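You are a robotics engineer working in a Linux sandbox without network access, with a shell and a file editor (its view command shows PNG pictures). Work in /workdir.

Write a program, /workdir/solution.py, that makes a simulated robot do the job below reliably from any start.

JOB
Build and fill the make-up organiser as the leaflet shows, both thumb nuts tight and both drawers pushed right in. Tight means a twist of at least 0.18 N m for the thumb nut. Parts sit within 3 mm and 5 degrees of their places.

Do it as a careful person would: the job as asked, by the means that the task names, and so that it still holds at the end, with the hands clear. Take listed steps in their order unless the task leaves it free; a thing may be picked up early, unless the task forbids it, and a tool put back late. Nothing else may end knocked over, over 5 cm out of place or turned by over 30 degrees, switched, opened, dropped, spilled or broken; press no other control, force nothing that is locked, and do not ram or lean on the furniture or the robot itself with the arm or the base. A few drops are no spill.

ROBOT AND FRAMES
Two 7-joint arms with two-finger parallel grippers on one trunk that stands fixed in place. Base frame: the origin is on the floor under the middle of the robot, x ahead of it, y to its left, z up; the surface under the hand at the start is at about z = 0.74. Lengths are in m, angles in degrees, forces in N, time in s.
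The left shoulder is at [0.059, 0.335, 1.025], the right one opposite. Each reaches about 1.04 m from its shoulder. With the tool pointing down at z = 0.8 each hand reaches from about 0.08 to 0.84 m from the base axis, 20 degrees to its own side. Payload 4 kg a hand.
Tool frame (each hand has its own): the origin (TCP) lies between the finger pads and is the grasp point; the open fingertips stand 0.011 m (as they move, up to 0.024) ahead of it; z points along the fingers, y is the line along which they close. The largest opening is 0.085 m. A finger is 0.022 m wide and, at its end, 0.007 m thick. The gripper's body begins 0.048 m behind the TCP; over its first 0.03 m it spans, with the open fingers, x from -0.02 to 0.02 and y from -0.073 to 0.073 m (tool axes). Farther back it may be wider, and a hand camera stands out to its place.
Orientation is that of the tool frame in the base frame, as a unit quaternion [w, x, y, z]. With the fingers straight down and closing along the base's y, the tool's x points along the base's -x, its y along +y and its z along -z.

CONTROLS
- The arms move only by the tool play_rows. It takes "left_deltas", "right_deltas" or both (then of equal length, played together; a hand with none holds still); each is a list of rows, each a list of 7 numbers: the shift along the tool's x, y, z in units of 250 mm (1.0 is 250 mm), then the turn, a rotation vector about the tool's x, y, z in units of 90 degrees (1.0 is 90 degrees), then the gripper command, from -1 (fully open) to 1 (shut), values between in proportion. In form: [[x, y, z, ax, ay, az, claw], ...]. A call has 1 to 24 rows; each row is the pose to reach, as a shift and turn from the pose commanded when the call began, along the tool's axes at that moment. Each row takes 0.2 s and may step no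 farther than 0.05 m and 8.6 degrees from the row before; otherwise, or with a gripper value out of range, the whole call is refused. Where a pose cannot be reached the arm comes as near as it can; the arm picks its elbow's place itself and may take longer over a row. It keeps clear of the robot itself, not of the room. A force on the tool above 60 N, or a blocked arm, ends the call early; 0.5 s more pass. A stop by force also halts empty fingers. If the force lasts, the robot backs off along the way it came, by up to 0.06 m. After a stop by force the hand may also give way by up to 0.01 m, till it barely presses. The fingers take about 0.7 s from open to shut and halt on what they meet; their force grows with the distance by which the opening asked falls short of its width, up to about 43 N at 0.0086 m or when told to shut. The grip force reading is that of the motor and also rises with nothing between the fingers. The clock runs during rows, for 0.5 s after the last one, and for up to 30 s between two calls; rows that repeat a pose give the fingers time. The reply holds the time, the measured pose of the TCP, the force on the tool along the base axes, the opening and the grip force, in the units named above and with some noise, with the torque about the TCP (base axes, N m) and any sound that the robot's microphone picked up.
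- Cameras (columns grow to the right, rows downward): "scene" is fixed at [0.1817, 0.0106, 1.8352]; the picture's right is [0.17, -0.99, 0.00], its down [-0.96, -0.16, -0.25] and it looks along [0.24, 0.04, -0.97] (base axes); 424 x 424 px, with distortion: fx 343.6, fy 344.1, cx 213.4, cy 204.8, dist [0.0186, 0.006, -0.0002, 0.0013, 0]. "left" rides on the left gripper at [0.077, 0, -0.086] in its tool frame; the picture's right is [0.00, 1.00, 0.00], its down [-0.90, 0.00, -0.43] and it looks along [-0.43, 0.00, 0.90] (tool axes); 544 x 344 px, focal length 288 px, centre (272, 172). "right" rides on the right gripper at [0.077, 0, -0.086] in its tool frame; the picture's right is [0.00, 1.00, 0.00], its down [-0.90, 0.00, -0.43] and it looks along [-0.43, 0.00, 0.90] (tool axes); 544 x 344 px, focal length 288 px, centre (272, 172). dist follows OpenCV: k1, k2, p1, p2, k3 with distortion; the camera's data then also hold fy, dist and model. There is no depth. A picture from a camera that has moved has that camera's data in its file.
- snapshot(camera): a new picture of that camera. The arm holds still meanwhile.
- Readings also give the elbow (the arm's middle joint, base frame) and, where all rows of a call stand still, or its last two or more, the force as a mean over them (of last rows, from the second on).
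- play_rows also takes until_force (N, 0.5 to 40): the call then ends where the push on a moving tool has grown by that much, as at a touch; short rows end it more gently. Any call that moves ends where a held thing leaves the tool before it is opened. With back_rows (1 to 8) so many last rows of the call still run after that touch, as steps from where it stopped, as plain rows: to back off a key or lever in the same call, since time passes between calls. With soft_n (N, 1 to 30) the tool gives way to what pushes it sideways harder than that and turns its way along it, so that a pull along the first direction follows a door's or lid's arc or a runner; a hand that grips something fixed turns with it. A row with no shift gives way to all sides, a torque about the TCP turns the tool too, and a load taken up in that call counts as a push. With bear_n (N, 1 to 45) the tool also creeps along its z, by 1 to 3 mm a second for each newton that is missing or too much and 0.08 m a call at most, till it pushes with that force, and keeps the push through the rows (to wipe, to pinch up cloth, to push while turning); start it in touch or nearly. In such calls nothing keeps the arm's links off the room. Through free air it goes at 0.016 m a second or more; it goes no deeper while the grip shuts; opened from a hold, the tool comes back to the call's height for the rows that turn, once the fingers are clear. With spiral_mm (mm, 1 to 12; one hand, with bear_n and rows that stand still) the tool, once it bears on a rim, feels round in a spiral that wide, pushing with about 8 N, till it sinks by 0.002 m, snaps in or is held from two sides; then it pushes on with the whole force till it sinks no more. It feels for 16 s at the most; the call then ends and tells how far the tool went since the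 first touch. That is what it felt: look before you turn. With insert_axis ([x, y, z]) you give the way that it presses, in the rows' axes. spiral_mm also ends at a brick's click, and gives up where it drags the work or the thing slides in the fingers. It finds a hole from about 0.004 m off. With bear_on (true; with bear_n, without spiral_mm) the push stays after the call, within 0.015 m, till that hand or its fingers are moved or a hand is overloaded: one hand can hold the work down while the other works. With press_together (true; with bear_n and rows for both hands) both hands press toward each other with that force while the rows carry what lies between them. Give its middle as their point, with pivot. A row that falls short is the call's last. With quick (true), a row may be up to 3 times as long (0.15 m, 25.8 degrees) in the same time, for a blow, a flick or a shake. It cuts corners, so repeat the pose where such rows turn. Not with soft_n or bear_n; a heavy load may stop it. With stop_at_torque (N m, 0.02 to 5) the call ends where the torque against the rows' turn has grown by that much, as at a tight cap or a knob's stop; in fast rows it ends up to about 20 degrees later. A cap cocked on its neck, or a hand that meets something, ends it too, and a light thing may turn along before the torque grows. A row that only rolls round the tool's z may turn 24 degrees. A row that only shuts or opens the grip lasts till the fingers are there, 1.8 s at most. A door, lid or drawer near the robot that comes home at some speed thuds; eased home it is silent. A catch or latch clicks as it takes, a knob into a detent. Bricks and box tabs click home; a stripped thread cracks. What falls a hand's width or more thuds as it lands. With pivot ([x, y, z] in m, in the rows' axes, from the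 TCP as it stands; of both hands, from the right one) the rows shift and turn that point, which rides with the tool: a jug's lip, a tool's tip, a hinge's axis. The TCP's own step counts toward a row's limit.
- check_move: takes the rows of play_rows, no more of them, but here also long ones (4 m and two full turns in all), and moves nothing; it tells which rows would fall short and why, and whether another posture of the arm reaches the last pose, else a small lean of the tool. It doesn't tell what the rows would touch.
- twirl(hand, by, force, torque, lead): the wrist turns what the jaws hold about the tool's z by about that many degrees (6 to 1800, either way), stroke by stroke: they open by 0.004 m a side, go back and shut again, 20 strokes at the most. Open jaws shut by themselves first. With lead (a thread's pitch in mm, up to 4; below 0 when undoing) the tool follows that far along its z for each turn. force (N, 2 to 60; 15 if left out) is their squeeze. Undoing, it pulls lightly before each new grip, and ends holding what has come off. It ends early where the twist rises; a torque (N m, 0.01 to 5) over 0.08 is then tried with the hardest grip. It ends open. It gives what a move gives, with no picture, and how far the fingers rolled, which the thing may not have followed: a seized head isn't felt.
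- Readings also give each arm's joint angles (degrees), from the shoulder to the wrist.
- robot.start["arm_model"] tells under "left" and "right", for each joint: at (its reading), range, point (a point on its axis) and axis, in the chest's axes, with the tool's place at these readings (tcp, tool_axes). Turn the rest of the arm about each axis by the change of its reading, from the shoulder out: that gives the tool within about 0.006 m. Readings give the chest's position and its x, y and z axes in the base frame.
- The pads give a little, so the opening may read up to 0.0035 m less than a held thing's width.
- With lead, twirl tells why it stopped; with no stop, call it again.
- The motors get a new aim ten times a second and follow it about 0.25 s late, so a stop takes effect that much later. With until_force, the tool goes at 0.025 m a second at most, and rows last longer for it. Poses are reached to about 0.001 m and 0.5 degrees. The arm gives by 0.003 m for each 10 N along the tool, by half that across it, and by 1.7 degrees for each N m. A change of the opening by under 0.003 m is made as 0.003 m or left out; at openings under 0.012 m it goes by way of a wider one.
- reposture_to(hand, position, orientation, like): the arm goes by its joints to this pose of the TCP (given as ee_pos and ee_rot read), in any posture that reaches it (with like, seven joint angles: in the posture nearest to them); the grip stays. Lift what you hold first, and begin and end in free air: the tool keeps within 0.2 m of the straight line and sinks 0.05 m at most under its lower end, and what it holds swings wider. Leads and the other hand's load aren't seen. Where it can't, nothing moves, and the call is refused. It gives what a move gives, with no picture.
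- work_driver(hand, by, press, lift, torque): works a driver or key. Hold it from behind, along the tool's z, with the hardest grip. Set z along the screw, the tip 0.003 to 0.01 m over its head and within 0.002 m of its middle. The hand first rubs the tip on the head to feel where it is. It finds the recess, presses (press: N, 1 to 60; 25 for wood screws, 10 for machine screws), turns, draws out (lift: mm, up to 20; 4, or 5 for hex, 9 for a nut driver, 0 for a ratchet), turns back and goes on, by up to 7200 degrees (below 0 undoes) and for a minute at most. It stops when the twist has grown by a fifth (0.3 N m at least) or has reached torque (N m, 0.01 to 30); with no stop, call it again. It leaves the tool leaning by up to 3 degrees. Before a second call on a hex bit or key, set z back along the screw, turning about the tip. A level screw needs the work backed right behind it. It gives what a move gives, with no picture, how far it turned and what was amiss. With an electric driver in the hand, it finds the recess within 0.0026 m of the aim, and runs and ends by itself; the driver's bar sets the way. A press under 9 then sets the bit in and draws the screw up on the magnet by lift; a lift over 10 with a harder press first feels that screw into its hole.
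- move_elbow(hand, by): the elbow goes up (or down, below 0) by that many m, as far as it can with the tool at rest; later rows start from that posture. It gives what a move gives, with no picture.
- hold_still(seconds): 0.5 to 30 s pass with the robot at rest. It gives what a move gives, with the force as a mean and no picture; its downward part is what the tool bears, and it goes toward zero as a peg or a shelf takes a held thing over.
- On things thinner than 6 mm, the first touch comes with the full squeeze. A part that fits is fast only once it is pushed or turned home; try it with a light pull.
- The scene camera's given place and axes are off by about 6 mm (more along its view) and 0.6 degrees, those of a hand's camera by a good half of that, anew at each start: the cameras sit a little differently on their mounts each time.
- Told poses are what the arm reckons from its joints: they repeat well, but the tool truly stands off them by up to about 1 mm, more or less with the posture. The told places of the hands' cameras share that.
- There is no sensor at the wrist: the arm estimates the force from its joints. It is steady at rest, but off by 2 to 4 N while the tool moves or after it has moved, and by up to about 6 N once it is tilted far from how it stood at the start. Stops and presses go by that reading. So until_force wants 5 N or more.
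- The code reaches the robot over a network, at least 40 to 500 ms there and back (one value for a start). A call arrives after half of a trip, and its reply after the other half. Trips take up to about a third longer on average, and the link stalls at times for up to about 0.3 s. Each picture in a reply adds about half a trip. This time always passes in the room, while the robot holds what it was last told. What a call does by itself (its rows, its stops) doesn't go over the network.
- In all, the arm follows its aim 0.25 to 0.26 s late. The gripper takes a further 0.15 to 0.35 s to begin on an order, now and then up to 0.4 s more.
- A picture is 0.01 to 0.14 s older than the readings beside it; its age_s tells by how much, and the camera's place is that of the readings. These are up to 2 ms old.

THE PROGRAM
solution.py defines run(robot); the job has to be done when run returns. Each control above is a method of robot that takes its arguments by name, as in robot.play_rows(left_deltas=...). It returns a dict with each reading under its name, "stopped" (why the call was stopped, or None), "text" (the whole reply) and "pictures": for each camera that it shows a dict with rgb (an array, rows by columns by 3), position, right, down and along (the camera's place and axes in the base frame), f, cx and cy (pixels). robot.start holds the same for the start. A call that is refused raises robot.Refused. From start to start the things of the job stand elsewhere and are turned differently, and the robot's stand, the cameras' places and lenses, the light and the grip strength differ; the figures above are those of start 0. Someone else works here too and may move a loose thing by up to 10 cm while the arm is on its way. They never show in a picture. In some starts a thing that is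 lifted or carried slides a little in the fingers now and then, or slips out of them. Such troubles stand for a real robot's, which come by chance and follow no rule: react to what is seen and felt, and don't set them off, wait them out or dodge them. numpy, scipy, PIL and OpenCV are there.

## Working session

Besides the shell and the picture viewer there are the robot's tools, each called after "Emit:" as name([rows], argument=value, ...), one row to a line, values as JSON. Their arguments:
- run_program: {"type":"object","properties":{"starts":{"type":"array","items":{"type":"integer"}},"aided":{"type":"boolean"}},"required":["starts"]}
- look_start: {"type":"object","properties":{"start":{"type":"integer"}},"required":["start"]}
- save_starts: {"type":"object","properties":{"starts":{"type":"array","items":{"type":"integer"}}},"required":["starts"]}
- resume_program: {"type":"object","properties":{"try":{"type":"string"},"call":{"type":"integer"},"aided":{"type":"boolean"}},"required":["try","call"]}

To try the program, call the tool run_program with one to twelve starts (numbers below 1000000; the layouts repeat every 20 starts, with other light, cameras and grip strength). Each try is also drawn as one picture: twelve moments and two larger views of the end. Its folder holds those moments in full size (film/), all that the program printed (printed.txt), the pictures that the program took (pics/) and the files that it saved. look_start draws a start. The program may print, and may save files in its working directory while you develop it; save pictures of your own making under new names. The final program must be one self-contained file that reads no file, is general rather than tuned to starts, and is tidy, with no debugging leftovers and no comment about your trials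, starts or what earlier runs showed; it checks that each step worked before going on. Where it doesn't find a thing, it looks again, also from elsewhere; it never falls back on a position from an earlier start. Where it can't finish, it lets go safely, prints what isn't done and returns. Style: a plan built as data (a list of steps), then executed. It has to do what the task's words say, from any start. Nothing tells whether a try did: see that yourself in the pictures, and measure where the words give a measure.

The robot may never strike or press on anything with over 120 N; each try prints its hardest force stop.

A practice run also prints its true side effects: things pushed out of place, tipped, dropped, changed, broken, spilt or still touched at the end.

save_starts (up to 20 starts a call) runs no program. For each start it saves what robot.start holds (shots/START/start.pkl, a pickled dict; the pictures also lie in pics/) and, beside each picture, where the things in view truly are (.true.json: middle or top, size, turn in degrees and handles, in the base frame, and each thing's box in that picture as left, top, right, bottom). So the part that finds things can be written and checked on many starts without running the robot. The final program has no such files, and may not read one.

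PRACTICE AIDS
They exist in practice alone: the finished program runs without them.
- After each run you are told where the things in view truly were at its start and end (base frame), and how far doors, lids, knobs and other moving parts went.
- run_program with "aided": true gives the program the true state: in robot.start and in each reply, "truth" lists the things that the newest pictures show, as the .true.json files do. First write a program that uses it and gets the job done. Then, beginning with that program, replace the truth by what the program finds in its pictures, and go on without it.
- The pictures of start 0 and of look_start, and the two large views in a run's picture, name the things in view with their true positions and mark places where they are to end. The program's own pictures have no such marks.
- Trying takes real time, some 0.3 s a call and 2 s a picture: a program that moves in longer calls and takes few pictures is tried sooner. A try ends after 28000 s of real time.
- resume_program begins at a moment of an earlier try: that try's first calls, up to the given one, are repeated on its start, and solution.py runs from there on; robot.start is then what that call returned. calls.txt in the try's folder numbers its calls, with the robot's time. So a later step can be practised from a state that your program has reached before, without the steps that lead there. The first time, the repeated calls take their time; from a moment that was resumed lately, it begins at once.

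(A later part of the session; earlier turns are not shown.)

```bash
cd /workdir; cat src/h_plan.py src/g_grips.py
```

```text
# ---------------------------------------------------------------- planning moves

ROOMY = 0.025
BACK = 0.05
LIFT = np.array([0 * UP, 0.03 * UP])
TRUNK = Shape([[(-300, 150), (-450, 450), (0, 1150)]])
TABLE_TOP = Shape([[(0, 1500), (-1500, 1500), (-700, 0)]])


class Berth(NamedTuple):
    """A pose for a part, and the shifts that lead from there out into free air."""
    pose: np.ndarray
    way: np.ndarray

    def shifts(self):
        return np.vstack([self.way[:1]] + [np.linspace(a, b, 3)[1:] for a, b in zip(self.way, self.way[1:])])


class Meeting(NamedTuple):
    """A pose in the air at which the other hand takes a part over, and its grip."""
    pose: np.ndarray
    grip: Grip


@lru_cache(None)
def limb_shape(length):
    return Shape([[span(0, 100), span(0, 100), (-length / MM - 30, 50)]])


def other_hand(hand):
    return HANDS[1 - HANDS.index(hand)]


def cheapest(costs, count):
    """The indices of the least finite costs."""
    order = np.argsort(costs, axis=None, kind="stable")[:count]
    return [np.unravel_index(index, costs.shape) for index in order if np.isfinite(costs.flat[index])]


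class Planner:
    """Tells which poses and ways are free, from the things known and the arms' build."""

    def __init__(self, start, things):
        self.things = things
        self.arms = {hand: Kinematics(start, hand) for hand in HANDS}
        self.ignored, self.failed_grips = [], []
        self.area = None

    def obstacles(self, moving=None):
        return [(thing.shape, thing.placed()) for thing in self.things
                if thing.holder not in HANDS and thing is not moving and thing not in self.ignored]

    def clearance(self, shape, poses, obstacles):
        gaps = np.full(len(poses), 0.04)
        for other, pose in obstacles + [(TABLE_TOP, shift(z=TABLE)), (TRUNK, np.eye(4))]:
            gaps = np.minimum(gaps, separation(shape, poses, other, pose))
        return gaps

    def room(self, hand, tools):
        """The least room of the joints (degrees) at each of the poses, whatever the stack's shape."""
        arm = self.arms[hand]
        return arm.room(arm.solve(tools.reshape(-1, 4, 4))).reshape(tools.shape[:-2])

    def limbs(self, hand, tools):
        """The forearm's and the upper arm's shapes and poses."""
        arm = self.arms[hand]
        elbows, wrists = arm.bones(arm.solve(tools))
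        limbs = []
        for start, end, length in ((elbows, wrists, arm.fore), (arm.shoulder, elbows, arm.upper)):
            along = unit(end - start)
            across = unit(np.cross(along, (0.01, 0.02, 1)))
            poses = np.tile(np.eye(4), (len(tools), 1, 1))
            poses[:, :3, :3], poses[:, :3, 3] = np.stack([across, np.cross(along, across), along], 2), end
            limbs.append((limb_shape(length), poses))
        return limbs

    def hand_clearance(self, hand, tools, opening, obstacles):
        """How far the gripper and the forearm stay from everything at each of these poses."""
        gaps = self.clearance(gripper_shape(opening), tools, obstacles)
        forearm, poses = self.limbs(hand, tools)[0]
        for other, pose in obstacles:
            gaps = np.minimum(gaps, separation(forearm, poses, other, pose))
        return gaps

    def arm_clearance(self, hand, tools, load, other):
        """How far an arm and its load stay from the other arm, which is given as (tool pose, load)."""
        def bodies(name, poses, held):
            return (self.limbs(name, poses) + [(gripper_shape(60), poses)]
                    + ([(held.shape, poses @ held.pose)] if held else []))
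        theirs = bodies(other_hand(hand), other[0][None], other[1])
        return np.min([separation(shape, poses, their, pose[0], 0.1)
                       for shape, poses in bodies(hand, tools, load) for their, pose in theirs], 0)

    def is_blocked(self, thing, berth):
        """Whether another loose part lies in a thing's way to its berth."""
        poses = np.array([moved(berth.pose, step) for step in berth.shifts()])
        return any(separation(thing.shape, poses, other.shape, other.pose).min() < 0 for other in self.things
                   if other.holder is None and other.kind in PARTS and other not in [thing] + self.ignored)

    def rate(self, hand, thing, grips, berth):
        """The cost of each grip on a part that comes to a berth or leaves it; inf where it can't be done."""
        tools = berth.pose @ np.array([grip.pose for grip in grips])
        carried = np.stack([moved(tools, step) for step in berth.shifts()], 1)
        emptied = np.stack([carried[:, 0] @ shift(z=-back) for back in (0, BACK / 2, BACK)], 1)
        room = self.room(hand, np.concatenate([carried, emptied], 1)).min(1)
        gaps, obstacles = np.where((room > 0) & (tools[:, 2, 2] < -0.25), 0.04, -1), self.obstacles(thing)
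        for stack, sizes in ((emptied, [grip.opening for grip in grips]), (carried, [grip.width for grip in grips])):
            for size in set(sizes):
                some = (gaps > 0.0012) & (np.array(sizes) == size)
                if some.any():
                    least = self.hand_clearance(hand, stack[some].reshape(-1, 4, 4), size, obstacles)
                    gaps[some] = np.minimum(gaps[some], least.reshape(some.sum(), -1).min(1))
        costs = (np.array([grip.cost for grip in grips]) / 2 + 3 * (1 + tools[:, 2, 2]) - 1.5 * self.arms[hand].sign * tools[:, 1, 3]
                 + 1.5 * np.exp(-np.maximum(room, 0) / 10) + np.exp(-np.maximum(gaps, 0) / 0.004))
        for failed in [berth.pose @ grip.pose for other, grip in self.failed_grips if other is thing]:
            costs += np.linalg.norm((tools - failed)[:, :3] @ (0.04, 0, -0.06, 1), axis=1) < 0.018
        return np.where(gaps > 0.0012, costs, np.inf)

    def rate_takings(self, hand, thing, grips):
        """The costs of picking a part up; they are higher where other things hide a small part from the hand's camera."""
        pose = thing.placed()
        cameras = pose @ np.array([grip.pose for grip in grips]) @ shift(z=-BACK) @ CAMERA_MOUNT
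        blind = hidden(cameras[:, :3, 3], apply(pose, thing.shape.middle), [(*pair, 0.005) for pair in self.obstacles(thing)])
        return self.rate(hand, thing, grips, Berth(pose, LIFT)) + 1.5 * blind * (thing.kind in STANDERS)

    def rate_seatings(self, hand, thing, grips, berth):
        """Costs by symmetry of the part (rows) and grip (columns). A nut is turned, so the tool must stand upright on it."""
        turns = symmetries(thing.kind)
        apt = [index for index, grip in enumerate(grips) if grip.firm and (thing.kind != "nut" or grip.pose[2, 2] < -0.985)]
        costs = np.full((len(turns), len(grips)), np.inf)
        if apt and not self.is_blocked(thing, berth):
            turned = [grips[index]._replace(pose=symmetry @ grips[index].pose) for symmetry in turns for index in apt]
            costs[:, apt] = self.rate(hand, thing, turned, berth).reshape(len(turns), -1)
        return costs

    def route(self, hand, start, spin, goal, opening, load=None, other=None, moving=None, effort=0):
        """Rows that lead from one tool pose to another through free air, or None.

        The hand leaves and arrives along straight lines; between those its joints move evenly.
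        Where that finds no roomy way, up to `effort` ways that bulge out at random are tried.
        """
        arm, obstacles = self.arms[hand], self.obstacles(moving)

        def clearance(tools):
            gaps = self.hand_clearance(hand, tools, opening, obstacles)
            if load:
                gaps = np.minimum(gaps, self.clearance(load.shape, tools @ load.pose, obstacles))
            if other:
                gaps = np.minimum(gaps, self.arm_clearance(hand, tools, load, other) * 0.5)
            return gaps

        def lowness(pose):
            """A cost for crossing the table so low that a thing that was moved meanwhile could be in the way."""
            lowest = apply(pose @ load.pose, load.shape.corners)[:, 2].min() if load else np.inf
            crossing = np.linalg.norm((goal - start)[:2, 3]) > 0.1
            return 0.2 * (crossing and min(lowest, pose[2, 3] - 0.025) < TABLE + 0.105)

        def exits(pose):
            inward = unit((arm.shoulder - pose[:3, 3]) * (1, 1, 0))
            least = min(clearance(pose[None])[0] - 0.0005, 0.008)
            found = [(lowness(pose), np.zeros((0, 4, 4)), pose)] if least >= 0.008 else []
            back, slant = -pose[:3, 2], unit(UP + inward)
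            for first, second in ((UP, UP), (back, UP), (UP, slant), (unit(2 * UP + inward),) * 2, (back, slant),
                                  (unit(UP + 2 * inward), slant), (back, back)):
                line = moved([pose] * 11, np.cumsum([0.02 * first] * 3 + [0.03 * second] * 8, 0))
                gaps, room = clearance(line), arm.room(arm.solve(line) * (1, 1, 1, 1, 1, 0))
                good = np.cumprod((gaps >= least) & (room > -3))
                found += [(0.03 * index + 0.001 * len(found) + lowness(line[index]), line[:index + 1], line[index])
                          for index in (1, 2, 4, 6, 8, 10) if good[index] and gaps[index] > 0.012]
            return found

        pairs = sorted(product(exits(start), exits(goal)), key=lambda pair: pair[0][0] + pair[1][0])
        random, best = np.random.default_rng(0), (0.008, None)
        courses = [(pair, np.zeros(6)) for pair in pairs[:6] + pairs[6::max(len(pairs) // 30, 1)] + pairs[-3:]]
        courses += [(pairs[random.integers(len(pairs))], random.normal(0, (10, 8, 8, 15, 10, 30)) * index / effort * 2)
                    for index in range(effort if pairs else 0)]
        for ((_, out, first), (_, back, last)), bulge in courses:
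            ends = arm.solve(np.array([first, last]))
            ends[0, 5] = spin + wrap(ends[0, 5] - spin)

            def joints(shares):
                return ends[0] + np.outer(shares, ends[1] - ends[0]) + np.outer(np.sin(np.pi * shares), bulge)

            if bulge.any() and best[0] > 0.016:
                break
            if arm.room(joints(np.linspace(0, 1, 9))).min() < min(arm.room(ends).min() - 1, 5):
                continue
            fine = arm.forward(joints(np.linspace(0, 1, 40)))
            steps = np.maximum(np.linalg.norm(np.diff(fine[:, :3, 3], axis=0), axis=1) / 0.04,
                               Rotation.from_matrix((inv(fine[:-1]) @ fine[1:])[:, :3, :3]).magnitude() / np.radians(7.2))
            travel = np.r_[0, np.cumsum(steps)]
            shares = np.interp(np.linspace(0, travel[-1], 2 * int(travel[-1]) + 3), travel, np.linspace(0, 1, 40))
            middle = arm.forward(joints(shares))
            gaps = clearance(middle)
            away = np.linalg.norm(middle[:, None, :3, 3] - middle[[0, -1], :3, 3], axis=2)
            least = (gaps + np.maximum(ROOMY + 0.002 - gaps[[0, -1]] - 0.3 * away, 0).max(1)).min()
            if least > best[0] and gaps.min() > 0.006:
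                best = (least, np.concatenate([out, middle[2::2], back[-2::-1], [goal]]))
            if best[0] >= ROOMY:
                break
        return best[1]

    def can_carry(self, hand, thing, grip, start, goal):
        """Whether a part can be carried from one pose to another in this grip."""
        start, goal = start @ grip.pose, goal @ grip.pose
        spin = self.arms[hand].solve(start[None])[0, 5]
        return self.route(hand, start, spin, goal, grip.width, Thing(thing.kind, inv(grip.pose)), moving=thing) is not None

    def twist(self, hand, starts, goals):
        """A cost for how far the wrist has to spin between tool poses."""
        spins = [self.arms[hand].solve(poses.reshape(-1, 4, 4))[:, 5].reshape(poses.shape[:-2]) for poses in (starts, goals)]
        return np.abs(spins[1] - spins[0]) / 250

    def seating(self, hand, thing, grip, start, berth):
        """The berth, turned so that a part held in this grip can be brought there from `start`, or None."""
        goals = berth.pose @ np.array(symmetries(thing.kind))
        costs = self.rate_seatings(hand, thing, [grip], berth)[:, 0] + self.twist(hand, start @ grip.pose, goals @ grip.pose)
        for index, in cheapest(costs, 3):
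            if self.can_carry(hand, thing, grip, start, moved(goals[index], berth.way[-1])):
                return Berth(goals[index], berth.way)
        return None

    def good_grips(self, hand, thing, berth, count):
        grips = grips_of(thing.kind)
        return [grips[index] for index, in cheapest(self.rate_seatings(hand, thing, grips, berth).min(0), count)]

    def spot(self, hand, thing, grip, start, takers, shunned=None, stance=np.eye(4)):
        """A free berth on the table for a held part, from which one of the takers (hand, grip) can fetch it."""
        grid = np.array(list(product(np.arange(0.2, 0.8, 0.025), np.arange(-0.6, 0.6, 0.025))))
        grid = grid[[cv2.pointPolygonTest(self.area, (x, y), True) > min(thing.shape.radius / 2, 0.035) for x, y in grid]]
        if shunned is not None:
            grid = grid[np.linalg.norm(grid[:, None] - shunned[:, :2], axis=2).min(1) > 0.16]
        turns = np.array([turn("z", yaw) @ stance for yaw in range(0, 360, 15 if thing.kind in FRAME_PARTS else 30)])
        poses = np.array([shift(x, y, TABLE) @ turns for x, y in grid]).reshape(-1, 4, 4)
        gaps = np.min([separation(thing.shape, poses, *pair) for pair in self.obstacles(thing)], 0)
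        poses, gaps = poses[gaps > 0.012], np.minimum(gaps[gaps > 0.012], 0.04)
        if not len(poses) or not takers:
            return None
        rooms = np.array([self.room(name, poses @ other.pose) for name, other in takers])
        rooms = np.minimum(np.minimum(rooms, self.room(hand, poses @ grip.pose)), 25)
        costs = -rooms / 25 - gaps / 0.03 + np.linalg.norm(poses[:, :3, 3] - start[:3, 3], axis=1)
        costs = np.where(rooms > 3, costs + 0.05 * np.arange(len(takers))[:, None], np.inf)
        for index, in cheapest(costs.min(0), 60):
            berth, (name, other) = Berth(poses[index], LIFT), takers[costs[:, index].argmin()]
            if (np.isfinite(self.rate(hand, thing, [grip], berth) + self.rate(name, thing, [other], berth))[0]
                    and self.can_carry(hand, thing, grip, start, moved(berth.pose, LIFT[-1]))):
                return berth
        return None

    def open_spot(self, hand, thing, grip, start):
        """A free berth at which a held part is laid down as it hangs, within reach of both hands if that can be."""
        hanging = frame(rotation=start[:3, :3]) @ shift(*-thing.shape.middle)
        lowest = min(apply(hanging, thing.shape.surface())[:, 2].min(),
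                     apply(hanging @ grip.pose, gripper_shape(grip.width).surface(0.02))[:, 2].min() - 0.004)
        spots = (self.spot(hand, thing, grip, start, [(taker, grip)], stance=shift(z=-lowest) @ hanging)
                 for taker in (other_hand(hand), hand))
        return next(filter(None, spots), None)

    def meeting(self, hand, thing, grip, start, offered):
< truncated lines 262-267 >
...   for place in product((0.38, 0.48), (-0.1, 0, 0.1), (1.0, 1.08))]) @ shift(*-thing.shape.middle)
        poses = poses[np.min([self.room(hand, poses @ grip.pose @ shift(z=-back)) for back in (0, BACK)], 0) > 5]
        backs = np.array([shift(z=-back) for back in (0, BACK / 2, BACK)])
        apart_by = np.array([min(separation(gripper_shape(other.opening), other.pose @ backs, gripper_shape(grip.opening),
                                            grip.pose @ back).min() for back in backs) for other in offered])
        shut_by = np.array([separation(gripper_shape(other.width), other.pose[None], gripper_shape(grip.width), grip.pose)[0]
                            for other in offered])
        costs = 0.02 * np.arange(len(offered)) - 50 * np.minimum(apart_by, 0.04) + 3 * ((apart_by < 0.008) | (shut_by < 0.0015))
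        costs[(apart_by < 0.005) | (shut_by < -0.001)] = np.inf
        for index, in cheapest(costs, 6) if len(poses) else []:
            given, taken = poses @ grip.pose, poses @ offered[index].pose
            rooms = np.minimum(self.room(hand, given), self.room(taker, taken[:, None] @ backs).min(1))
            costs = np.where(rooms > 5, given[:, 2, 2] + taken[:, 2, 2] - np.minimum(rooms, 25) / 25, np.inf)
            for which, in cheapest(costs, 60):
                limbs = [self.limbs(name, tools[which][None]) for name, tools in ((hand, given), (taker, taken))]
                if (min(separation(*first, second[0], second[1][0], 0.1)[0] for first, second in product(*limbs)) > 0.06
                        and self.hand_clearance(taker, taken[which] @ backs, offered[index].opening, obstacles).min() > 0.03
                        and self.clearance(thing.shape, poses[which][None], obstacles)[0] > 0.03
                        and self.can_carry(hand, thing, grip, start, poses[which])):
                    return Meeting(poses[which], offered[index])
        return None

    def detour(self, hand, thing, grip, start, offers):
        """Where a held part goes so as to change its grip for one of the offers (hand: grips), or None."""
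        if thing.kind in STANDERS:
            berth = self.spot(hand, thing, grip, start, [(name, other) for name in HANDS for other in offers[name][:12]])
            if berth:
                return berth
        return self.meeting(hand, thing, grip, start, offers[other_hand(hand)]) if offers[other_hand(hand)] else None

    def offers(self, thing, berth):
        return {hand: self.good_grips(hand, thing, berth, 80) for hand in HANDS}

    def fetching(self, things, berth):
        """Which hand is to pick up which of the things, and in which grip, for it to get to the berth; or None."""
        grips, goals = grips_of(things[0].kind), berth.pose @ np.array(symmetries(things[0].kind))
        held = np.array([grip.pose for grip in grips])
        takes = np.array([[self.rate_takings(hand, thing, grips) for hand in HANDS] for thing in things])
        puts = np.array([self.rate_seatings(hand, things[0], grips, berth) for hand in HANDS])
        twists = np.array([[self.twist(hand, thing.placed() @ held, goals[:, None] @ held) for hand in HANDS] for thing in things])
        for which, side, index in cheapest((takes[:, :, None] + puts + twists).min(2), 12):
            thing, hand = things[which], HANDS[side]
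            if self.seating(hand, thing, grips[index], moved(thing.placed(), LIFT[-1]), berth):
                return hand, thing, grips[index]
        offers = self.offers(things[0], berth)
        for side in HANDS:
            if things[0].kind not in STANDERS and not offers[other_hand(side)]:
                takes[:, HANDS.index(side)] = np.inf
        candidates = cheapest(takes, 200)
        for which, side, index in candidates[:4] + candidates[4::5] if any(offers.values()) else []:
            thing, hand = things[which], HANDS[side]
            if self.detour(hand, thing, grips[index], moved(thing.placed(), LIFT[-1]), offers):
                return hand, thing, grips[index]
        return None

    def shifting(self, thing):
        """Which hand can at least lift a part and lay it down in the open, and in which grip; or None."""
        grips = makeshift_grips(thing.kind)
        costs = np.array([self.rate_takings(hand, thing, grips) for hand in HANDS])
        for side, index in cheapest(costs, 40)[::4]:
            if self.open_spot(HANDS[side], thing, grips[index], moved(thing.placed(), LIFT[-1])):
                return HANDS[side], thing, grips[index]
        return None

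    def viewpoints(self, hand, target, distances, tilts, others=()):
        """Free tool poses from which the camera has the target a little above its picture's middle."""
        distance, tilt, azimuth, roll = np.array(list(product(distances, tilts, range(0, 360, 30), range(0, 360, 45)))).T
        cameras = np.tile(np.eye(4), (len(roll), 1, 1))
        cameras[:, :3, :3] = euler("ZYZ", azimuth, 180 - tilt, roll)
        cameras[:, :3, 3] = target - distance[:, None] * cameras[:, :3, 2]
        tools = cameras @ turn("x", -8) @ inv(CAMERA_MOUNT)
        tools = tools[(self.room(hand, tools) > 10) & (tools[:, 2, 2] < -0.1)]
        if len(tools):
            tools = tools[self.hand_clearance(hand, tools, 85, self.obstacles()) > 0.03]
        for other in others:
            if len(tools):
                tools = tools[self.arm_clearance(hand, tools, None, other) > 0.06]
        return tools


# ---------------------------------------------------------------- ways to hold the parts

def box_gaps(boxes, poses, others):
    """The least gap between `boxes` at each of the poses and the boxes `others`; below 0 where they overlap."""
    own = poses[:, :3, :3].transpose(0, 2, 1)
    fixed = np.broadcast_to(np.eye(3), own.shape)
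    axes = np.concatenate([fixed, own, np.cross(own[:, :, None], fixed[:, None]).reshape(-1, 9, 3)], 1)
    lengths = np.linalg.norm(axes, axis=2, keepdims=True)
    axes = np.where(lengths > 1e-3, axes / (lengths + 1e-9), axes[:, :1]).transpose(0, 2, 1).astype(np.float32)
    turned = own.astype(np.float32) @ axes
    middles = boxes.mean(2) @ turned + poses[:, None, :3, 3] @ axes
    halves = np.ptp(boxes, axis=2) / 2 @ np.abs(turned)
    gaps = np.abs(middles[:, :, None] - (others.mean(2) @ axes)[:, None])
    gaps -= halves[:, :, None] + (np.ptp(others, axis=2) / 2 @ np.abs(axes))[:, None]
    return gaps.max(3).min((1, 2))


def separation(shape, poses, other, pose, enough=0.04):
    """How far a shape at each of the poses stays from another; exact only up to `enough`."""
    poses = inv(pose) @ poses
    gaps = np.linalg.norm(np.maximum(np.abs(poses[:, :3, :3] @ shape.middle + poses[:, :3, 3] - other.middle)
                                     - (other.high - other.middle), 0), axis=1) - shape.radius
    for boxes, others in ((shape.bounds, other.bounds), (shape.boxes, other.bounds), (shape.boxes, other.boxes)):
        near = gaps < enough
        if near.any():
            gaps[near] = box_gaps(boxes, poses[near], others)
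    return gaps


class Grip(NamedTuple):
    """The tool's pose in a part's frame, the width held and the opening around it (mm), and how poor a hold it is.

    One that isn't firm will do for carrying the part, but not for putting it in.
    """
    pose: np.ndarray
    width: int
    opening: int
    cost: float
    firm: bool = True


class Pinch(NamedTuple):
    """A family of grips: the fingers lean from `ahead` about the closing direction, and their tips pass a spot by a depth."""
    closing: np.ndarray
    width: int
    opening: int
    cost: float
    leans: Sequence
    spots: list
    ahead: np.ndarray = -UP


@lru_cache(None)
def grips_of(kind):
    found = []
    for closing, width, opening, cost, leans, spots, ahead in pinches(kind):
        for lean in leans:
            along = Rotation.from_rotvec(np.radians(lean) * closing).apply(unit(ahead - ahead @ closing * closing))
            for side in (1, -1):
                axes = np.c_[np.cross(side * closing, along), side * closing, along]
                poses = np.array([frame(np.array(spot) * MM + along * (depth * MM - fingertip(width * MM)), axes)
                                  for spot, depth in spots])
                fitting = np.flatnonzero(separation(gripper_shape(opening), poses, SHAPES[kind], np.eye(4)) > 0.0012)
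                found += [Grip(poses[index], width, opening, cost + 0.25 * index + blindness(SHAPES[kind], poses[index], width),
                               kind not in FRAME_PARTS or np.abs(closing).max() > 0.996) for index in fitting[:2]]
    return found


@lru_cache(None)
def makeshift_grips(kind):
    """The usual grips, also a little to the side or less deep, to lift a part out of a tight place."""
    grips = [grip._replace(pose=grip.pose @ at(aside, 0, -less), cost=grip.cost + abs(aside) / 6 + less, firm=False)
             for grip, aside, less in product(grips_of(kind), (0, -6, 6), (0, 1.3))]
    return [grip for grip in grips if separation(gripper_shape(grip.opening), grip.pose[None], SHAPES[kind], np.eye(4))[0] > 0.0012]


def blindness(shape, tool, width):
    """A cost for a grip in which the hand's own camera sees little of the part."""
    camera = tool @ CAMERA_MOUNT
    across, down, depth = apply(inv(camera), shape.points).T
    shown = (np.abs(across) < 0.9 * depth) & (np.abs(down) < 0.57 * depth)
    shown &= ~hidden(shape.points, camera[:3, 3], [(shape, np.eye(4), -0.0002), (gripper_shape(width, False), tool, 0.0008)])
    levers = np.linalg.norm(shape.points - tool[:3, 3], axis=1)
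    return 2 * np.exp(-levers[shown].sum() / levers.sum() / 0.06)


@lru_cache(None)
def pushes_of(kind):
    """Poses in which the shut fingers touch a drawer's knob from the front."""
    found = []
    for roll, pitch, spin in product((-40, -20, -10, 0, 10, 20, 40), (-16, -13, *range(-10, 61, 10)), (90, -90)):
        axes = rot("y", roll) @ rot("x", pitch) @ rot("z", spin) @ rot("y", 180)
        tip = np.array([0, -DRAWER[1] / 2 - KNOB_LENGTH, KNOB_Z]) * MM
        start = frame(tip + axes[:, 2] * (7 * MM * np.cos(np.radians(1.5 * pitch)) - fingertip(0)), axes)
        poses = moved([start] * 150, np.outer(np.arange(150), (0, -0.2 * MM, 0)))
        touching = np.flatnonzero(separation(gripper_shape(0), poses, SHAPES[kind], np.eye(4)) < 0)
        found.append(Grip(poses[touching[-1]], 0, 0, abs(roll) / 40 + abs(pitch) / 20))
    return found


def edge_pinches(closing, normal, width, spots):
    """Pinches across a sheet that lies flat, or with one of the two edges raised."""
    return [Pinch(closing * np.cos(roll) + normal * np.sin(roll), round(width * np.cos(roll) + SHEET * abs(np.sin(roll))),
                  min(width + 15, 85), 3 + 5 * abs(roll), (0, 180), [(spot, 1 + width / 2 * abs(np.sin(roll)))], -normal)
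            for roll in np.radians(range(-30, 31, 3)) for spot in spots]


def pinches(kind):
    """The pinches that suit a part; the dear ones are for a part that has tumbled."""
    x, y, z = np.eye(3)
    upper, around = range(-60, 61, 10), range(-180, 180, 30)
    if kind == "wall":
        return [Pinch(x, 5, 20, 0, upper, [((0, 28, 58), 14), ((0, 28, 63), 11)]),
                *(Pinch(x, 5, 20, 0.3, upper, [((0, along, 58), 14)]) for along in (48, 8)),
                Pinch(x, 5, 20, 1, upper, [((0, -36, 28), 12)]),
                *(Pinch(x, 5, 20, 2.5, around, [((0, *spot), 5)]) for spot in ((-48, 20), (50, 16), (0, 12))),
                *edge_pinches(z, x, 52, [(0, -33, 18.8)]), *edge_pinches(z, x, 75, [(0, 7, 37.5), (0, 53, 37.5)]),
                *edge_pinches(y, x, 64, [(0, 30, 54)])]
    if kind in ("mirror", "divider"):
        middle = [(0, 160), (-25, 152), (25, 152)] if kind == "mirror" else [(0, 58)]
        rim = list(product((-108, -22, 22, 108), (12,))) + [(-130, 58), (130, 58)] + [(-43, 123), (43, 123)] * (kind == "mirror")
        return [*(Pinch(y, 5, 20, 0, upper, [((along, 0, height), 15)]) for along, height in middle),
                *(Pinch(y, 5, 20, abs(along) / 100, upper, [((along, 0, 58), 14)]) for along in (-100, -86, -72, 72, 86, 100)),
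                *(Pinch(y, 5, 20, 3, around, [((along, 0, height), 5)]) for along, height in rim),
                *edge_pinches(z, y, 75, [(along, 0, 37.5) for along in (-20, 20, -72, 72, -105, 105)])]
    if kind == "deck":
        return [*(Pinch(y, 57, 68, 0, range(-50, 51, 10), [((end, 0, 2.5), 9), ((end, 0, 2.5), 5)]) for end in (-160, 160)),
                *edge_pinches(y, z, 57, [(along, 0, 2.5) for along in (0, -100, 100, -155, 155)])]
    if kind == "nut":
        slants = ((0, (0, 180), 6.5, 3.5), (2, (-20, 20, -160, 160), 8, 2.5), (3, (-42, 42, -138, 138), 9.2, 0),
                  (3, (-110, -90, -70, 70, 90, 110), 8.5, 5))
        return [*(Pinch(rot("z", yaw) @ x, 26, 42, cost, leans, [((0, 0, height), depth)])
                  for cost, leans, height, depth in slants for yaw in range(0, 180, 15)),
                Pinch(z, 13, 28, 2, around, [((0, 0, 6.5), 5)], x)]
    if kind == "drawer":
        knob = [((0, out, KNOB_Z), depth) for out, depth in ((-38, 8), (-40, 8), (-42, 8), (-44, 7), (-46, 6), (-49, 5))]
        return [*(Pinch(rot("y", roll) @ x, 15, 32, abs(roll) / 60, range(-75, 76, 15), knob) for roll in range(-45, 46, 15)),
                Pinch(y, 3, 18, 1.5, upper, [((0, 27.7, 27), 10)]),
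                *(Pinch(x, 3, 16, 1.5, upper, [((side, -12.5, 28), 10), ((side, -9, 28), 10), ((side, 0, 27), 10)])
                  for side in (-38.2, 38.2)),
                Pinch(x, 15, 32, 2, (150, 180, 210), knob), Pinch(x, 79, 85, 4, around, [((0, 10, 19), 0)]),
                *(Pinch(y, 58, 72, 3, around, [((along, 0, 19), 2)]) for along in (-25, 25)),
                *(Pinch(z, 38, 52, 3, around, [((*spot, 19), 8)], y) for spot in ((-30, 8), (30, 8), (0, 20)))]
    if kind == "cup":
        return [*(Pinch(y, 36, 50, abs(along) / 60, upper, [((along, 0, 88), 10), ((along, 0, 91), 7)]) for along in (-18, 0, 18)),
                *(Pinch(x, 3, 16, 1, upper, [((side, 0, 88), 10), ((side, 0, 92), 7)]) for side in (-37.7, 37.7)),
                Pinch(x, 78, 85, 1.5, upper, [((0, 0, 88), 10), ((0, 0, 91), 7)]),
                *(Pinch(y, 36, 50, 3, around, [((along, 0, height), 8)]) for along in (-24, 24) for height in (15, 45)),
                *(Pinch(x, 78, 85, 4, around, [((0, 0, height), 2)]) for height in (15, 45, 75))]
    return [*(Pinch(closing, 18, 32, 0, upper, [((0, 0, 74), 10), ((0, 0, 75), 7)]) for closing in (x, y)),
            *(Pinch(closing, 18, 32, 1, (-90, -72, -60, 60, 72, 90), [((0, 0, height), 1.5)])
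              for closing in (x, y) for height in (70, 25)),
            *(Pinch(closing, 18, 32, 2, (-150, -120, 120, 150, 180), [((0, 0, 12), 4)]) for closing in (x, y))]


def symmetries(kind):
    """The turns that leave a part as it was."""
    count = {"divider": 2, "deck": 2, "cup": 2, "lipstick": 4, "nut": 24}.get(kind, 1)
    return [turn("z", 360 * index / count) for index in range(count)]
```

```bash
cd /workdir; cat src/e_rig.py; cat mk.py; cat x7.py x8.py; cat tmp/firsts.txt
```

```text
# ---------------------------------------------------------------- moving the robot

SHORT = "it fell short"
LANDING = spread(0.35, 0.35, 0.35, 0.2, 0.2, 0.2)
AIM_DRIFT = spread(0.1, 0.1, 0.1, 0.03, 0.03, 0.03)


class Trouble(Exception):
    """A step didn't go as it should."""


class Rig:
    """The robot's newest readings, its arms and the calibration of the hand cameras."""

    def __init__(self, robot):
        self.robot = robot
        self.readings = robot.start
        self.mounts = {hand: CAMERA_MOUNT.copy() for hand in HANDS}
        self.arms = {hand: Arm(self, hand) for hand in HANDS}

    def call(self, control, **arguments):
        try:
            self.readings = getattr(self.robot, control)(**arguments)
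        except self.robot.Refused as refusal:
            raise Trouble(f"{control} was refused: {refusal}")
        called(self, control, arguments)  #dbg
        return self.readings

    def tools(self):
        return {hand: arm.pose() for hand, arm in self.arms.items()}

    def gaps(self):
        return {hand: arm.gap() for hand, arm in self.arms.items()}

    def look(self, *hands):
        """Pictures of these hands' cameras, once the arms are at rest."""
        self.call("hold_still", seconds=0.5)
        pictures = {hand: self.robot.snapshot(camera=hand)["pictures"][hand] for hand in hands}
        tools = self.tools()
        for hand, picture in pictures.items():
            axes = Rotation.from_matrix(np.array([picture["right"], picture["down"], picture["along"]]).T)
            tools[hand] = frame(picture["position"], axes.as_matrix()) @ inv(CAMERA_MOUNT)
            self.arms[hand].note_pictured(tools[hand])
        views = [View(pictures[hand], hand, tools, self.gaps(), self.mounts) for hand in hands]
        pictured(views)  #dbg
        return views


class Arm:
    """One arm. Poses are those of the TCP, in the frame in which its camera's places are told.

    Rows count from the pose last commanded, which the robot doesn't tell. `aim` is an estimate of it,
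    and `doubt` its covariance; each landing in free air improves it.
    """

    def __init__(self, rig, hand):
        self.rig, self.hand = rig, hand
        self.offset = np.zeros(3)
        self.claw = -1.0
        self.aim_anew()

    def reading(self, name):
        return self.rig.readings[f"{self.hand}_{name}"]

    def told(self):
        w, x, y, z = self.reading("ee_rot")
        return frame(self.reading("ee_pos"), Rotation.from_quat([x, y, z, w]).as_matrix())

    def pose(self):
        return shift(*self.offset) @ self.told()

    def aimed(self):
        return shift(*self.offset) @ self.aim

    def gap(self):
        return self.reading("finger_gap")

    def wound_up(self):
        """Whether the upper arm has rolled so far that the shoulder may run into its stop."""
        return abs(self.reading("joint angles")[2]) > 95

    def note_pictured(self, tool):
        self.offset = tool[:3, 3] - self.told()[:3, 3]

    def aim_anew(self):
        self.aim, self.doubt = self.told(), np.diag(spread(2, 2, 2, 0.5, 0.5, 0.5) ** 2)

    def aim_at(self, pose):
        back = inv(pose) @ self.aim
        carry = np.kron(np.eye(2), back[:3, :3])
        carry[:3, 3:] = np.cross(back[:3, 3], back[:3, :3].T).T
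        self.aim, self.doubt = pose, carry @ self.doubt @ carry.T + np.diag(AIM_DRIFT ** 2)

    def note_landed(self):
        gain = self.doubt @ inv(self.doubt + np.diag(LANDING ** 2))
        self.aim = self.aim @ from_vector(gain @ to_vector(inv(self.aim) @ self.told()))
        self.doubt = self.doubt - gain @ self.doubt

    def play(self, poses, free=True, **options):
        """Play poses as rows; `free` says that the last one is in free air. Gives why it was stopped, if it was."""
        while len(poses):
            rows, poses = shift(*-self.offset) @ np.array(poses[:20]), poses[20:]
            steps = [to_vector(inv(self.aim) @ pose) for pose in rows]
            deltas = [[float(value) for value in (*step[:3] / 0.25, *step[3:] / (np.pi / 2), self.claw)] for step in steps]
            stopped = self.rig.call("play_rows", **{self.hand + "_deltas": deltas}, **options)["stopped"]
            self.aim_at(rows[-1])
            distance, angle = apart(self.aim, self.told())
            if stopped or free and (distance > 0.004 or angle > 2):
                if not stopped: log("   short", self.hand, md(inv(self.aim) @ self.told()), self.reading("joint angles"))  #dbg
                self.aim_anew()
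                return stopped or SHORT
        if free:
            self.note_landed()
        return None

    def follow(self, poses, **options):
        """Play poses through free air. Tells whether the arm got to the last one."""
        stopped = self.play(poses, **options)
        if stopped not in (None, SHORT):
            raise Trouble(f"the {self.hand} arm was stopped: {stopped}")
        return stopped is None

    def go(self, target):
        """Go slowly and straight to a pose close by, with nothing to be met on the way."""
        if not any(self.follow(between(self.aimed(), target, 0.01), until_force=20) for _ in range(3)):
            raise Trouble(f"the {self.hand} arm didn't get where it should")

    def feel(self, target, force=5, pace=0.003):
        """Go straight to a pose, or till the push has grown by `force`. Tells whether something was met."""
        return self.play(between(self.aimed(), target, pace), free=False, until_force=force) is not None

    def spiral(self, force, width):
        """Push down with this force and feel round for an opening; the tool stays where that takes it."""
        down = [float(value) for value in -self.aim[2, :3]]
        self.play([self.aimed()] * 3, free=False, bear_n=force, insert_axis=down, spiral_mm=width)
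        self.aim_anew()

    def twirl(self, degrees, **options):
        """Turn what the jaws hold, stroke by stroke. Gives why it stopped, if it did."""
        stopped = self.rig.call("twirl", hand=self.hand, by=degrees, **options)["stopped"]
        self.claw = 1 - 2 * self.gap() / OPENING
        self.aim_anew()
        return stopped

    def raise_elbow(self):
        self.rig.call("move_elbow", hand=self.hand, by=0.3)
        self.aim_anew()

    def swing(self, target, joints):
        """Go to a pose by the joints, ending in the posture nearest to `joints`."""
        told = shift(*-self.offset) @ target
        x, y, z, w = Rotation.from_matrix(told[:3, :3]).as_quat()
        stopped = self.rig.call("reposture_to", hand=self.hand, position=told[:3, 3].tolist(),
                                orientation=[float(w), float(x), float(y), float(z)], like=joints)["stopped"]
        self.aim_anew()
        if stopped:
            raise Trouble(f"the {self.hand} arm didn't get where it should: {stopped}")

    def jaws(self, gap):
        claw = float(np.clip(1 - 2 * gap / OPENING, -1, 1))
        if claw != self.claw:
            self.claw = claw
            self.play([self.aimed()], free=False)
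"""mk.py [experiment.py] [resume=TRY:CALL]  -> solution.py (dev build); mk.py final -> final build"""
import sys,glob,pickle,base64,zlib,re
src=''.join(open(f).read() for f in sorted(glob.glob('/workdir/src/*.py')))
args=sys.argv[1:]
if args==['final']:
    out='\n'.join(l for l in src.split('\n') if not l.rstrip().endswith('#dbg'))
    out=re.sub(r'\n{3,}(?=    )','\n\n',out)
else:
    out=src+open('/workdir/exp_lib.py').read()
    state=[]
    for a in args:
        if a.startswith('resume='):
            run,call=a[7:].split(':'); S=pickle.load(open(sorted(glob.glob(f'/workdir/runs/{run}*'),key=len)[0]+'/states.pkl','rb'))
            state.append(S[int(call)]); state[-1]['call']=int(call); print('resume at',state[-1]['tag'])
    out+='STATE = %r\n'%(base64.b64encode(zlib.compress(pickle.dumps(state))).decode())
    out+=open('/workdir/exp_main.py').read()
    for a in args:
        if a.endswith('.py'): out+=open(a).read()
open('/workdir/solution.py','w').write(out); compile(out,'solution.py','exec')
# practice harness: opens the jaws during a carry
_play = Arm.play
def play(self, poses, free=True, **options):
    job = DEV['job']; thing = job.load(self.hand); rnd = DEV.get('rnd')
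    if rnd and thing and free and not options and len(poses) > 5 and self.claw == 1 and thing not in DEV['dropped']:
        DEV['dropped'].append(thing)
        if rnd.random() < CHANCE.get(thing.kind, 0):
            k = int(rnd.integers(2, max(len(poses) - 4, 3)))
            _play(self, poses[:k], False)
            self.claw = max(-1.0, 1 - 2 * (self.gap() + 0.014) / OPENING)
            _play(self, np.concatenate([poses[k:k + 4], poses[k:k + 4][-1:]]), False)
            log('!! DROP', thing.kind, md(self.pose() @ thing.pose)); self.jaws(0)
            raise Trouble('dropped on purpose')
    return _play(self, poses, free, **options)
Arm.play = play
def script(job):
    DEV['rnd'] = np.random.default_rng(int(abs(job.rig.readings['left_joint angles'][0] * 10)) + SEED); DEV['dropped'] = []
    job.recover()
    if job.base is None: job.survey(STOCK)
    plan = list(PLAN)
    for _ in range(4):
        try:
            job.carry_out(plan); checkpoint(job, 'end'); break
        except Trouble as e:
            step = job.left_of(plan)[0]; log('!! FAILED', step.name, e); print(step.name, repr(e)); plan.remove(step); job.stand_down()
            if step.kind == 'deck': plan = [s for s in plan if s.kind != 'nut']
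    job.stand_down()

EFFORT = 30
def script(job):
    job.recover()
    last = globals().get('pick_step', lambda job: job.left_of(PLAN)[0])(job)
    try: job.carry_out([s for s in PLAN if s.name in job.seated] + [last]); print('done', last.name)
    except Trouble as e: log('!! FAILED', e); print(last.name, repr(e))
    job.stand_down()
def pick_step(job):
    t = job.doubted[0] if job.doubted else job.strays[-1]
    return next(s for s in job.left_of(PLAN) if s.takes(t))
022_start20:76 022_start21:72 021_start2:76 021_start3:74 021_start4:75 022_start25:78 020_start6:73 022_start27:70 021_start8:75 021_start9:78 021_start10:76 021_start11:76 020_start12:74 021_start13:76 022_start34:76 020_start15:72 022_start36:78 020_start17:76 022_start38:75 022_start39:71
```

```bash
cd /workdir; python mk.py; F=($(cat tmp/firsts.txt)); (OMP_NUM_THREADS=1 timeout 550 python dry.py ${F[@]:0:10} > tmp/dryA.txt 2>&1 &); OMP_NUM_THREADS=1 timeout 550 python dry.py ${F[@]:10:10} > tmp/dryB.txt 2>&1; sleep 20; cut -c1-220 tmp/dryA.txt tmp/dryB.txt; cat dry.py
```

```text
022_start20:76 Lwa Lwa Lwa Lwa Lmi Ldi Lde Lnu Lnu Ldr Ldr Rcu Rcu Rli Rli Rli 20s/692s
022_start21:72 Lwa Lwa Lwa Lwa Rmi Rdi Lde Rnu Rnu (down) Lnu Ldr Ldr Rcu Rcu Rli Rli Rli 16s/680s
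021_start2:76 Lwa Lwa Lwa Lwa Rmi Rdi Lde Lnu Rnu Ldr Ldr Rcu Rcu Rli Rli Rli 16s/664s
021_start3:74 Lwa Lwa Lwa Lwa Rmi Rdi Lde Rnu Rnu Ldr Ldr Rcu Rcu Rli Rli Rli 16s/666s
021_start4:75 Lwa Lwa Lwa Lwa Lmi Ldi Lde (blind) Lnu Lnu Ldr Ldr Lcu Rcu Lli Lli Lli 15s/678s
022_start25:78 Lwa Lwa Lwa Lwa Rmi (over) Lmi Ldi Lde Lnu Rnu Ldr Ldr Rcu Rcu Lli Lli Lli 14s/737s
020_start6:73 Lwa Lwa Lwa Lwa Rmi (over) Lmi Ldi Lde Rnu (down) Lnu Rnu Ldr Ldr Lcu Rcu Rli Rli Rli (down) Lli 19s/753s
022_start27:70 Lwa Lwa Lwa Lwa Rmi Rdi Rde Rnu Rnu Ldr Ldr Rcu Rcu Rli Rli Rli 16s/654s
021_start8:75 Lwa Lwa Lwa Lwa Rmi Rdi Lde Lnu Rnu Ldr Ldr Rcu Rcu Rli Rli Lli 17s/685s
021_start9:78 Lwa Lwa Lwa Lwa Rmi Rdi Lde Lnu Lnu Ldr Ldr Rcu Rcu Rli Rli Rli 18s/645s
021_start10:76 Lwa Lwa Lwa Lwa Lmi Ldi Lde Lnu Rnu Ldr Ldr Lcu Rcu Rli Lli Rli 19s/667s
021_start11:76 Lwa Lwa Lwa Lwa Lmi Ldi Lde Lnu Lnu Ldr Ldr Rcu Rcu Lli Lli Rli 15s/648s
020_start12:74 Lwa Lwa Lwa Lwa Lmi Ldi Lde Lnu Lnu Ldr Lcu (down) Ldr Lcu Rcu Lli Lli Lli 18s/736s
021_start13:76 Lwa Lwa Lwa Lwa Lmi Rdi Lde Lnu Lnu Ldr Ldr Rcu Rcu Rli Rli Rli 16s/651s
022_start34:76 Lwa Lwa Lwa Lwa Rmi Rdi Lde Rnu (down) Lnu Rnu Ldr Ldr Rcu Rcu Rli Rli Rli 16s/696s
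020_start15:72 Lwa (over) Rwa Lwa Lwa Lwa Rmi Rdi Rde Rnu Rnu (down) Lnu Ldr (down) Rdr Ldr (down) Ldr Rcu Rcu Rli Rli Rli 21s/792s
022_start36:78 Lwa Lwa Lwa Lwa Rmi Rdi Lde Lnu Lnu Ldr Ldr Rcu Rcu Rli Rli Rli 16s/668s
020_start17:76 Lwa Lwa Lwa Lwa Rmi Rdi Lde (blind) Rnu Rnu (down) Rnu Ldr Rdr Rcu Rcu Rli Lli Rli 20s/696s
022_start38:75 Lwa Lwa Lwa Lwa Rmi Rdi Lde Rnu Rnu Ldr Ldr Rcu Lcu Rli Rli Rli 16s/678s
022_start39:71 Lwa Lwa Lwa Lwa Lmi Ldi Lde Lnu Rnu Ldr Ldr Rcu Rcu Rli Lli Lli 15s/682s
"""dry.py N...  kinematic dry run of the plan on layout N (tmp/worldN.pkl);  dry.py RUN:CALL from a checkpoint"""
import glob,pickle,sys,time,traceback
for f in sorted(glob.glob('/workdir/src/*.py')): exec(compile(open(f).read(),f,'exec'),globals())
np.set_printoptions(precision=2,suppress=True,linewidth=180)
DEV={}; VERB='-v' in sys.argv; OUT=[]
def log(*a):
    if a[0]=='!! trouble' and OUT[-1:]!=['[%s]'%a[1]]: OUT.append('[%s]'%a[1])
    if VERB: print(*a)
def md(T): v=to_vector(T); return np.round(np.r_[v[:3]*1000,np.degrees(v[3:])],1)
def called(*a): pass
def pictured(*a): pass
def checkpoint(job,tag): log('==',tag)
def fit(freedom,*a,**k): return {t:1.0 for t in freedom}
def locate(*a,**k): return 1,1
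def seems_gone(*a): return False
def in_sight(*a): return True
def relocate(*a): return True
def is_upturned(*a): return False
EFFORT=25
class Fake:
    class Refused(Exception): pass
    def __init__(s,model,tools):
        s.model=model; s.tools=dict(tools); s.gap={h:.085 for h in HANDS}; s.width={h:0 for h in HANDS}; s.kin={h:Kinematics(model,h) for h in HANDS}; s.rows=0
        s.start={**model,**s.read()}
    def read(s):
        r={'stopped':None,'text':'','clock':s.rows*.2}
        for h in HANDS:
            T=s.tools[h]; x,y,z,w=Rotation.from_matrix(T[:3,:3]).as_quat(); j=s.kin[h].solve(T[None])
            r.update({h+'_ee_pos':T[:3,3].copy(),h+'_ee_rot':[w,x,y,z],h+'_finger_gap':s.gap[h],h+'_joint angles':s.kin[h].as_read(j[0]),h+'_elbow':s.kin[h].bones(j)[0][0],h+'_ft_force':[0,0,0],h+'_wrist_torque':[0,0,0],h+'_finger_force':0})
        return r
    def play_rows(s,**k):
        for h in HANDS:
            if h+'_deltas' in k:
                R=np.array(k[h+'_deltas']); s.rows+=len(R)+3
                P=[np.eye(4)]+[from_vector(np.r_[r[:3]*.25,r[3:6]*np.pi/2]) for r in R]
                for a,b in zip(P,P[1:]):
                    d,an=apart(a,b)
                    if d>.05 or an>8.6 and not (d<.005 and an<24): raise s.Refused('step %.3f %.1f'%(d,an))
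                s.tools[h]=s.tools[h]@P[-1]; s.gap[h]=(1-R[-1,6])/2*.085 or s.width[h]
        return s.read()
    def hold_still(s,**k): s.rows+=3; return s.read()
    def move_elbow(s,**k): return s.read()
    def twirl(s,hand,**k): s.gap[hand]=.035; return {**s.read(),'stopped':'torque asked'}
    def snapshot(s,camera):
        C=s.tools[camera]@CAMERA_MOUNT; s.rows+=2
        return {'pictures':{camera:dict(rgb=np.zeros((8,8,3)),f=288,cx=272,cy=172,position=C[:3,3],right=C[:3,0],down=C[:3,1],along=C[:3,2])}}
def note(x): OUT.append(x); log('##',x)
def spy(cls,name,fn):
    old=getattr(cls,name)
    def new(self,*a,**k):
        return fn(old,self,*a,**k)
    setattr(cls,name,new)
def _grasp(old,self,hand,thing,grip,*a,**k):
    self.rig.robot.width[hand]=grip.width*MM; note(hand[0].upper()+thing.kind[:2]); return old(self,hand,thing,grip,*a,**k)
def _watch(old,self,*a,**k):
    r=old(self,*a,**k)
    if not r: note('(blind)')
    return r
spy(Job,'release',lambda old,self,hand,*a:(old(self,hand,*a),self.rig.robot.width.update({hand:0}))[0]); spy(Job,'grasp',_grasp); spy(Job,'watch',_watch)
spy(Job,'hand_over',lambda old,self,*a:(note('(over)'),old(self,*a))[1]); spy(Job,'set_down',lambda old,self,*a:(note('(down)'),old(self,*a))[1])
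if os.path.exists('/workdir/dry_patch.py') if (os:=__import__('os')) else 0: exec(open('/workdir/dry_patch.py').read())
MODEL=pickle.load(open('/workdir/shots/0/start.pkl','rb')); MODEL={k:MODEL[k] for k in ('arm_model','chest position')}
def from_state(run,call):
    st=pickle.load(open(sorted(glob.glob(f'/workdir/runs/{run}*'),key=len)[0]+'/states.pkl','rb'))[int(call)]
    job=Job(Fake(st['model'],{h:shift(*o)@aim for h,(o,aim,c) in st['arms'].items()}))
    job.things+=[Thing(k,p,c) for k,c,p,h in st['things']]
    for t,(k,c,p,h) in zip(job.things,st['things']): t.holder=job.things[h] if isinstance(h,int) else h
    job.base=job.things[0]; job.planner.level=job.base.pose[2,3]-.016; e=st['extra']; job.holds={h:Hold(Grip(*g),p) for h,(g,p,s) in e['holds'].items()} if 'doubted' in e else {}; job.planner.area=e['area']; job.seated={k:Fitting(job,'left',p,job.things[i],inv(at(*p.seat))@job.things[i].pose) for k,i in e['seated'].items() for p in PLAN if p.name==k}; job.origins={t:t.placed(job.rig.tools()) for t in job.things}
    for h in HANDS:
        if job.load(h): job.rig.robot.width[h]=job.rig.robot.gap[h]=job.holds[h].grip.width*MM; job.arms[h].claw=1
    job.rig.call('hold_still'); return job
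def from_layout(n):
    job=Job(Fake(MODEL,{h:overhead(.42,.58*(1 if h=='left' else -1)) for h in HANDS})); rack=None
    for k,c,p in pickle.load(open(f'/workdir/tmp/world{n}.pkl','rb')):
        if k not in('wall','mirror','divider'): d=TABLE+rests_of(k)[0][2,3]-p[2,3]
        p=shift(z=d)@p; t=Thing(k,p,c); job.things.append(t)
        if 'rack' in k: rack=t
        if k in('wall','mirror','divider'): t.holder,t.pose=rack,inv(rack.pose)@p
        if k=='deck': job.things.append(Thing('deck rest',p@shift(z=-.011)))
    job.base=job.things[0]; job.planner.level=job.base.pose[2,3]-.016; job.planner.area=cv2.convexHull(np.array([t.placed()[:2,3] for t in job.things],np.float32)); return job
if __name__=='__main__':
    for a in sys.argv[1:]:
        if a[0]=='-': continue
        job=from_state(*a.split(':')) if ':' in a else from_layout(int(a)); OUT.clear(); t0=time.time()
        for step in PLAN:
            if step.name in job.seated: continue
            try: job.carry_out([step])
            except Trouble as e:
                note('!!%s'%(step.name))
                if VERB: traceback.print_exc()
                t=next((t for t in job.things if t.holder in HANDS),None) or next(t for t in job.things if t.kind==step.kind and t.holder is not job.base and step.colour in (None,t.colour))
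                t.holder,t.pose=job.base,at(*step.seat); job.seated[step.name]=Fitting(job,'left',step,t,np.eye(4))
                for h in HANDS: job.rig.robot.tools[h]=job.arms[h].aim=overhead(.42,.58*(1 if h=='left' else -1))
                job.rig.call('hold_still')
        print(a,' '.join(OUT),'%.0fs/%.0fs'%(time.time()-t0,job.rig.robot.rows*.2),flush=True)
```

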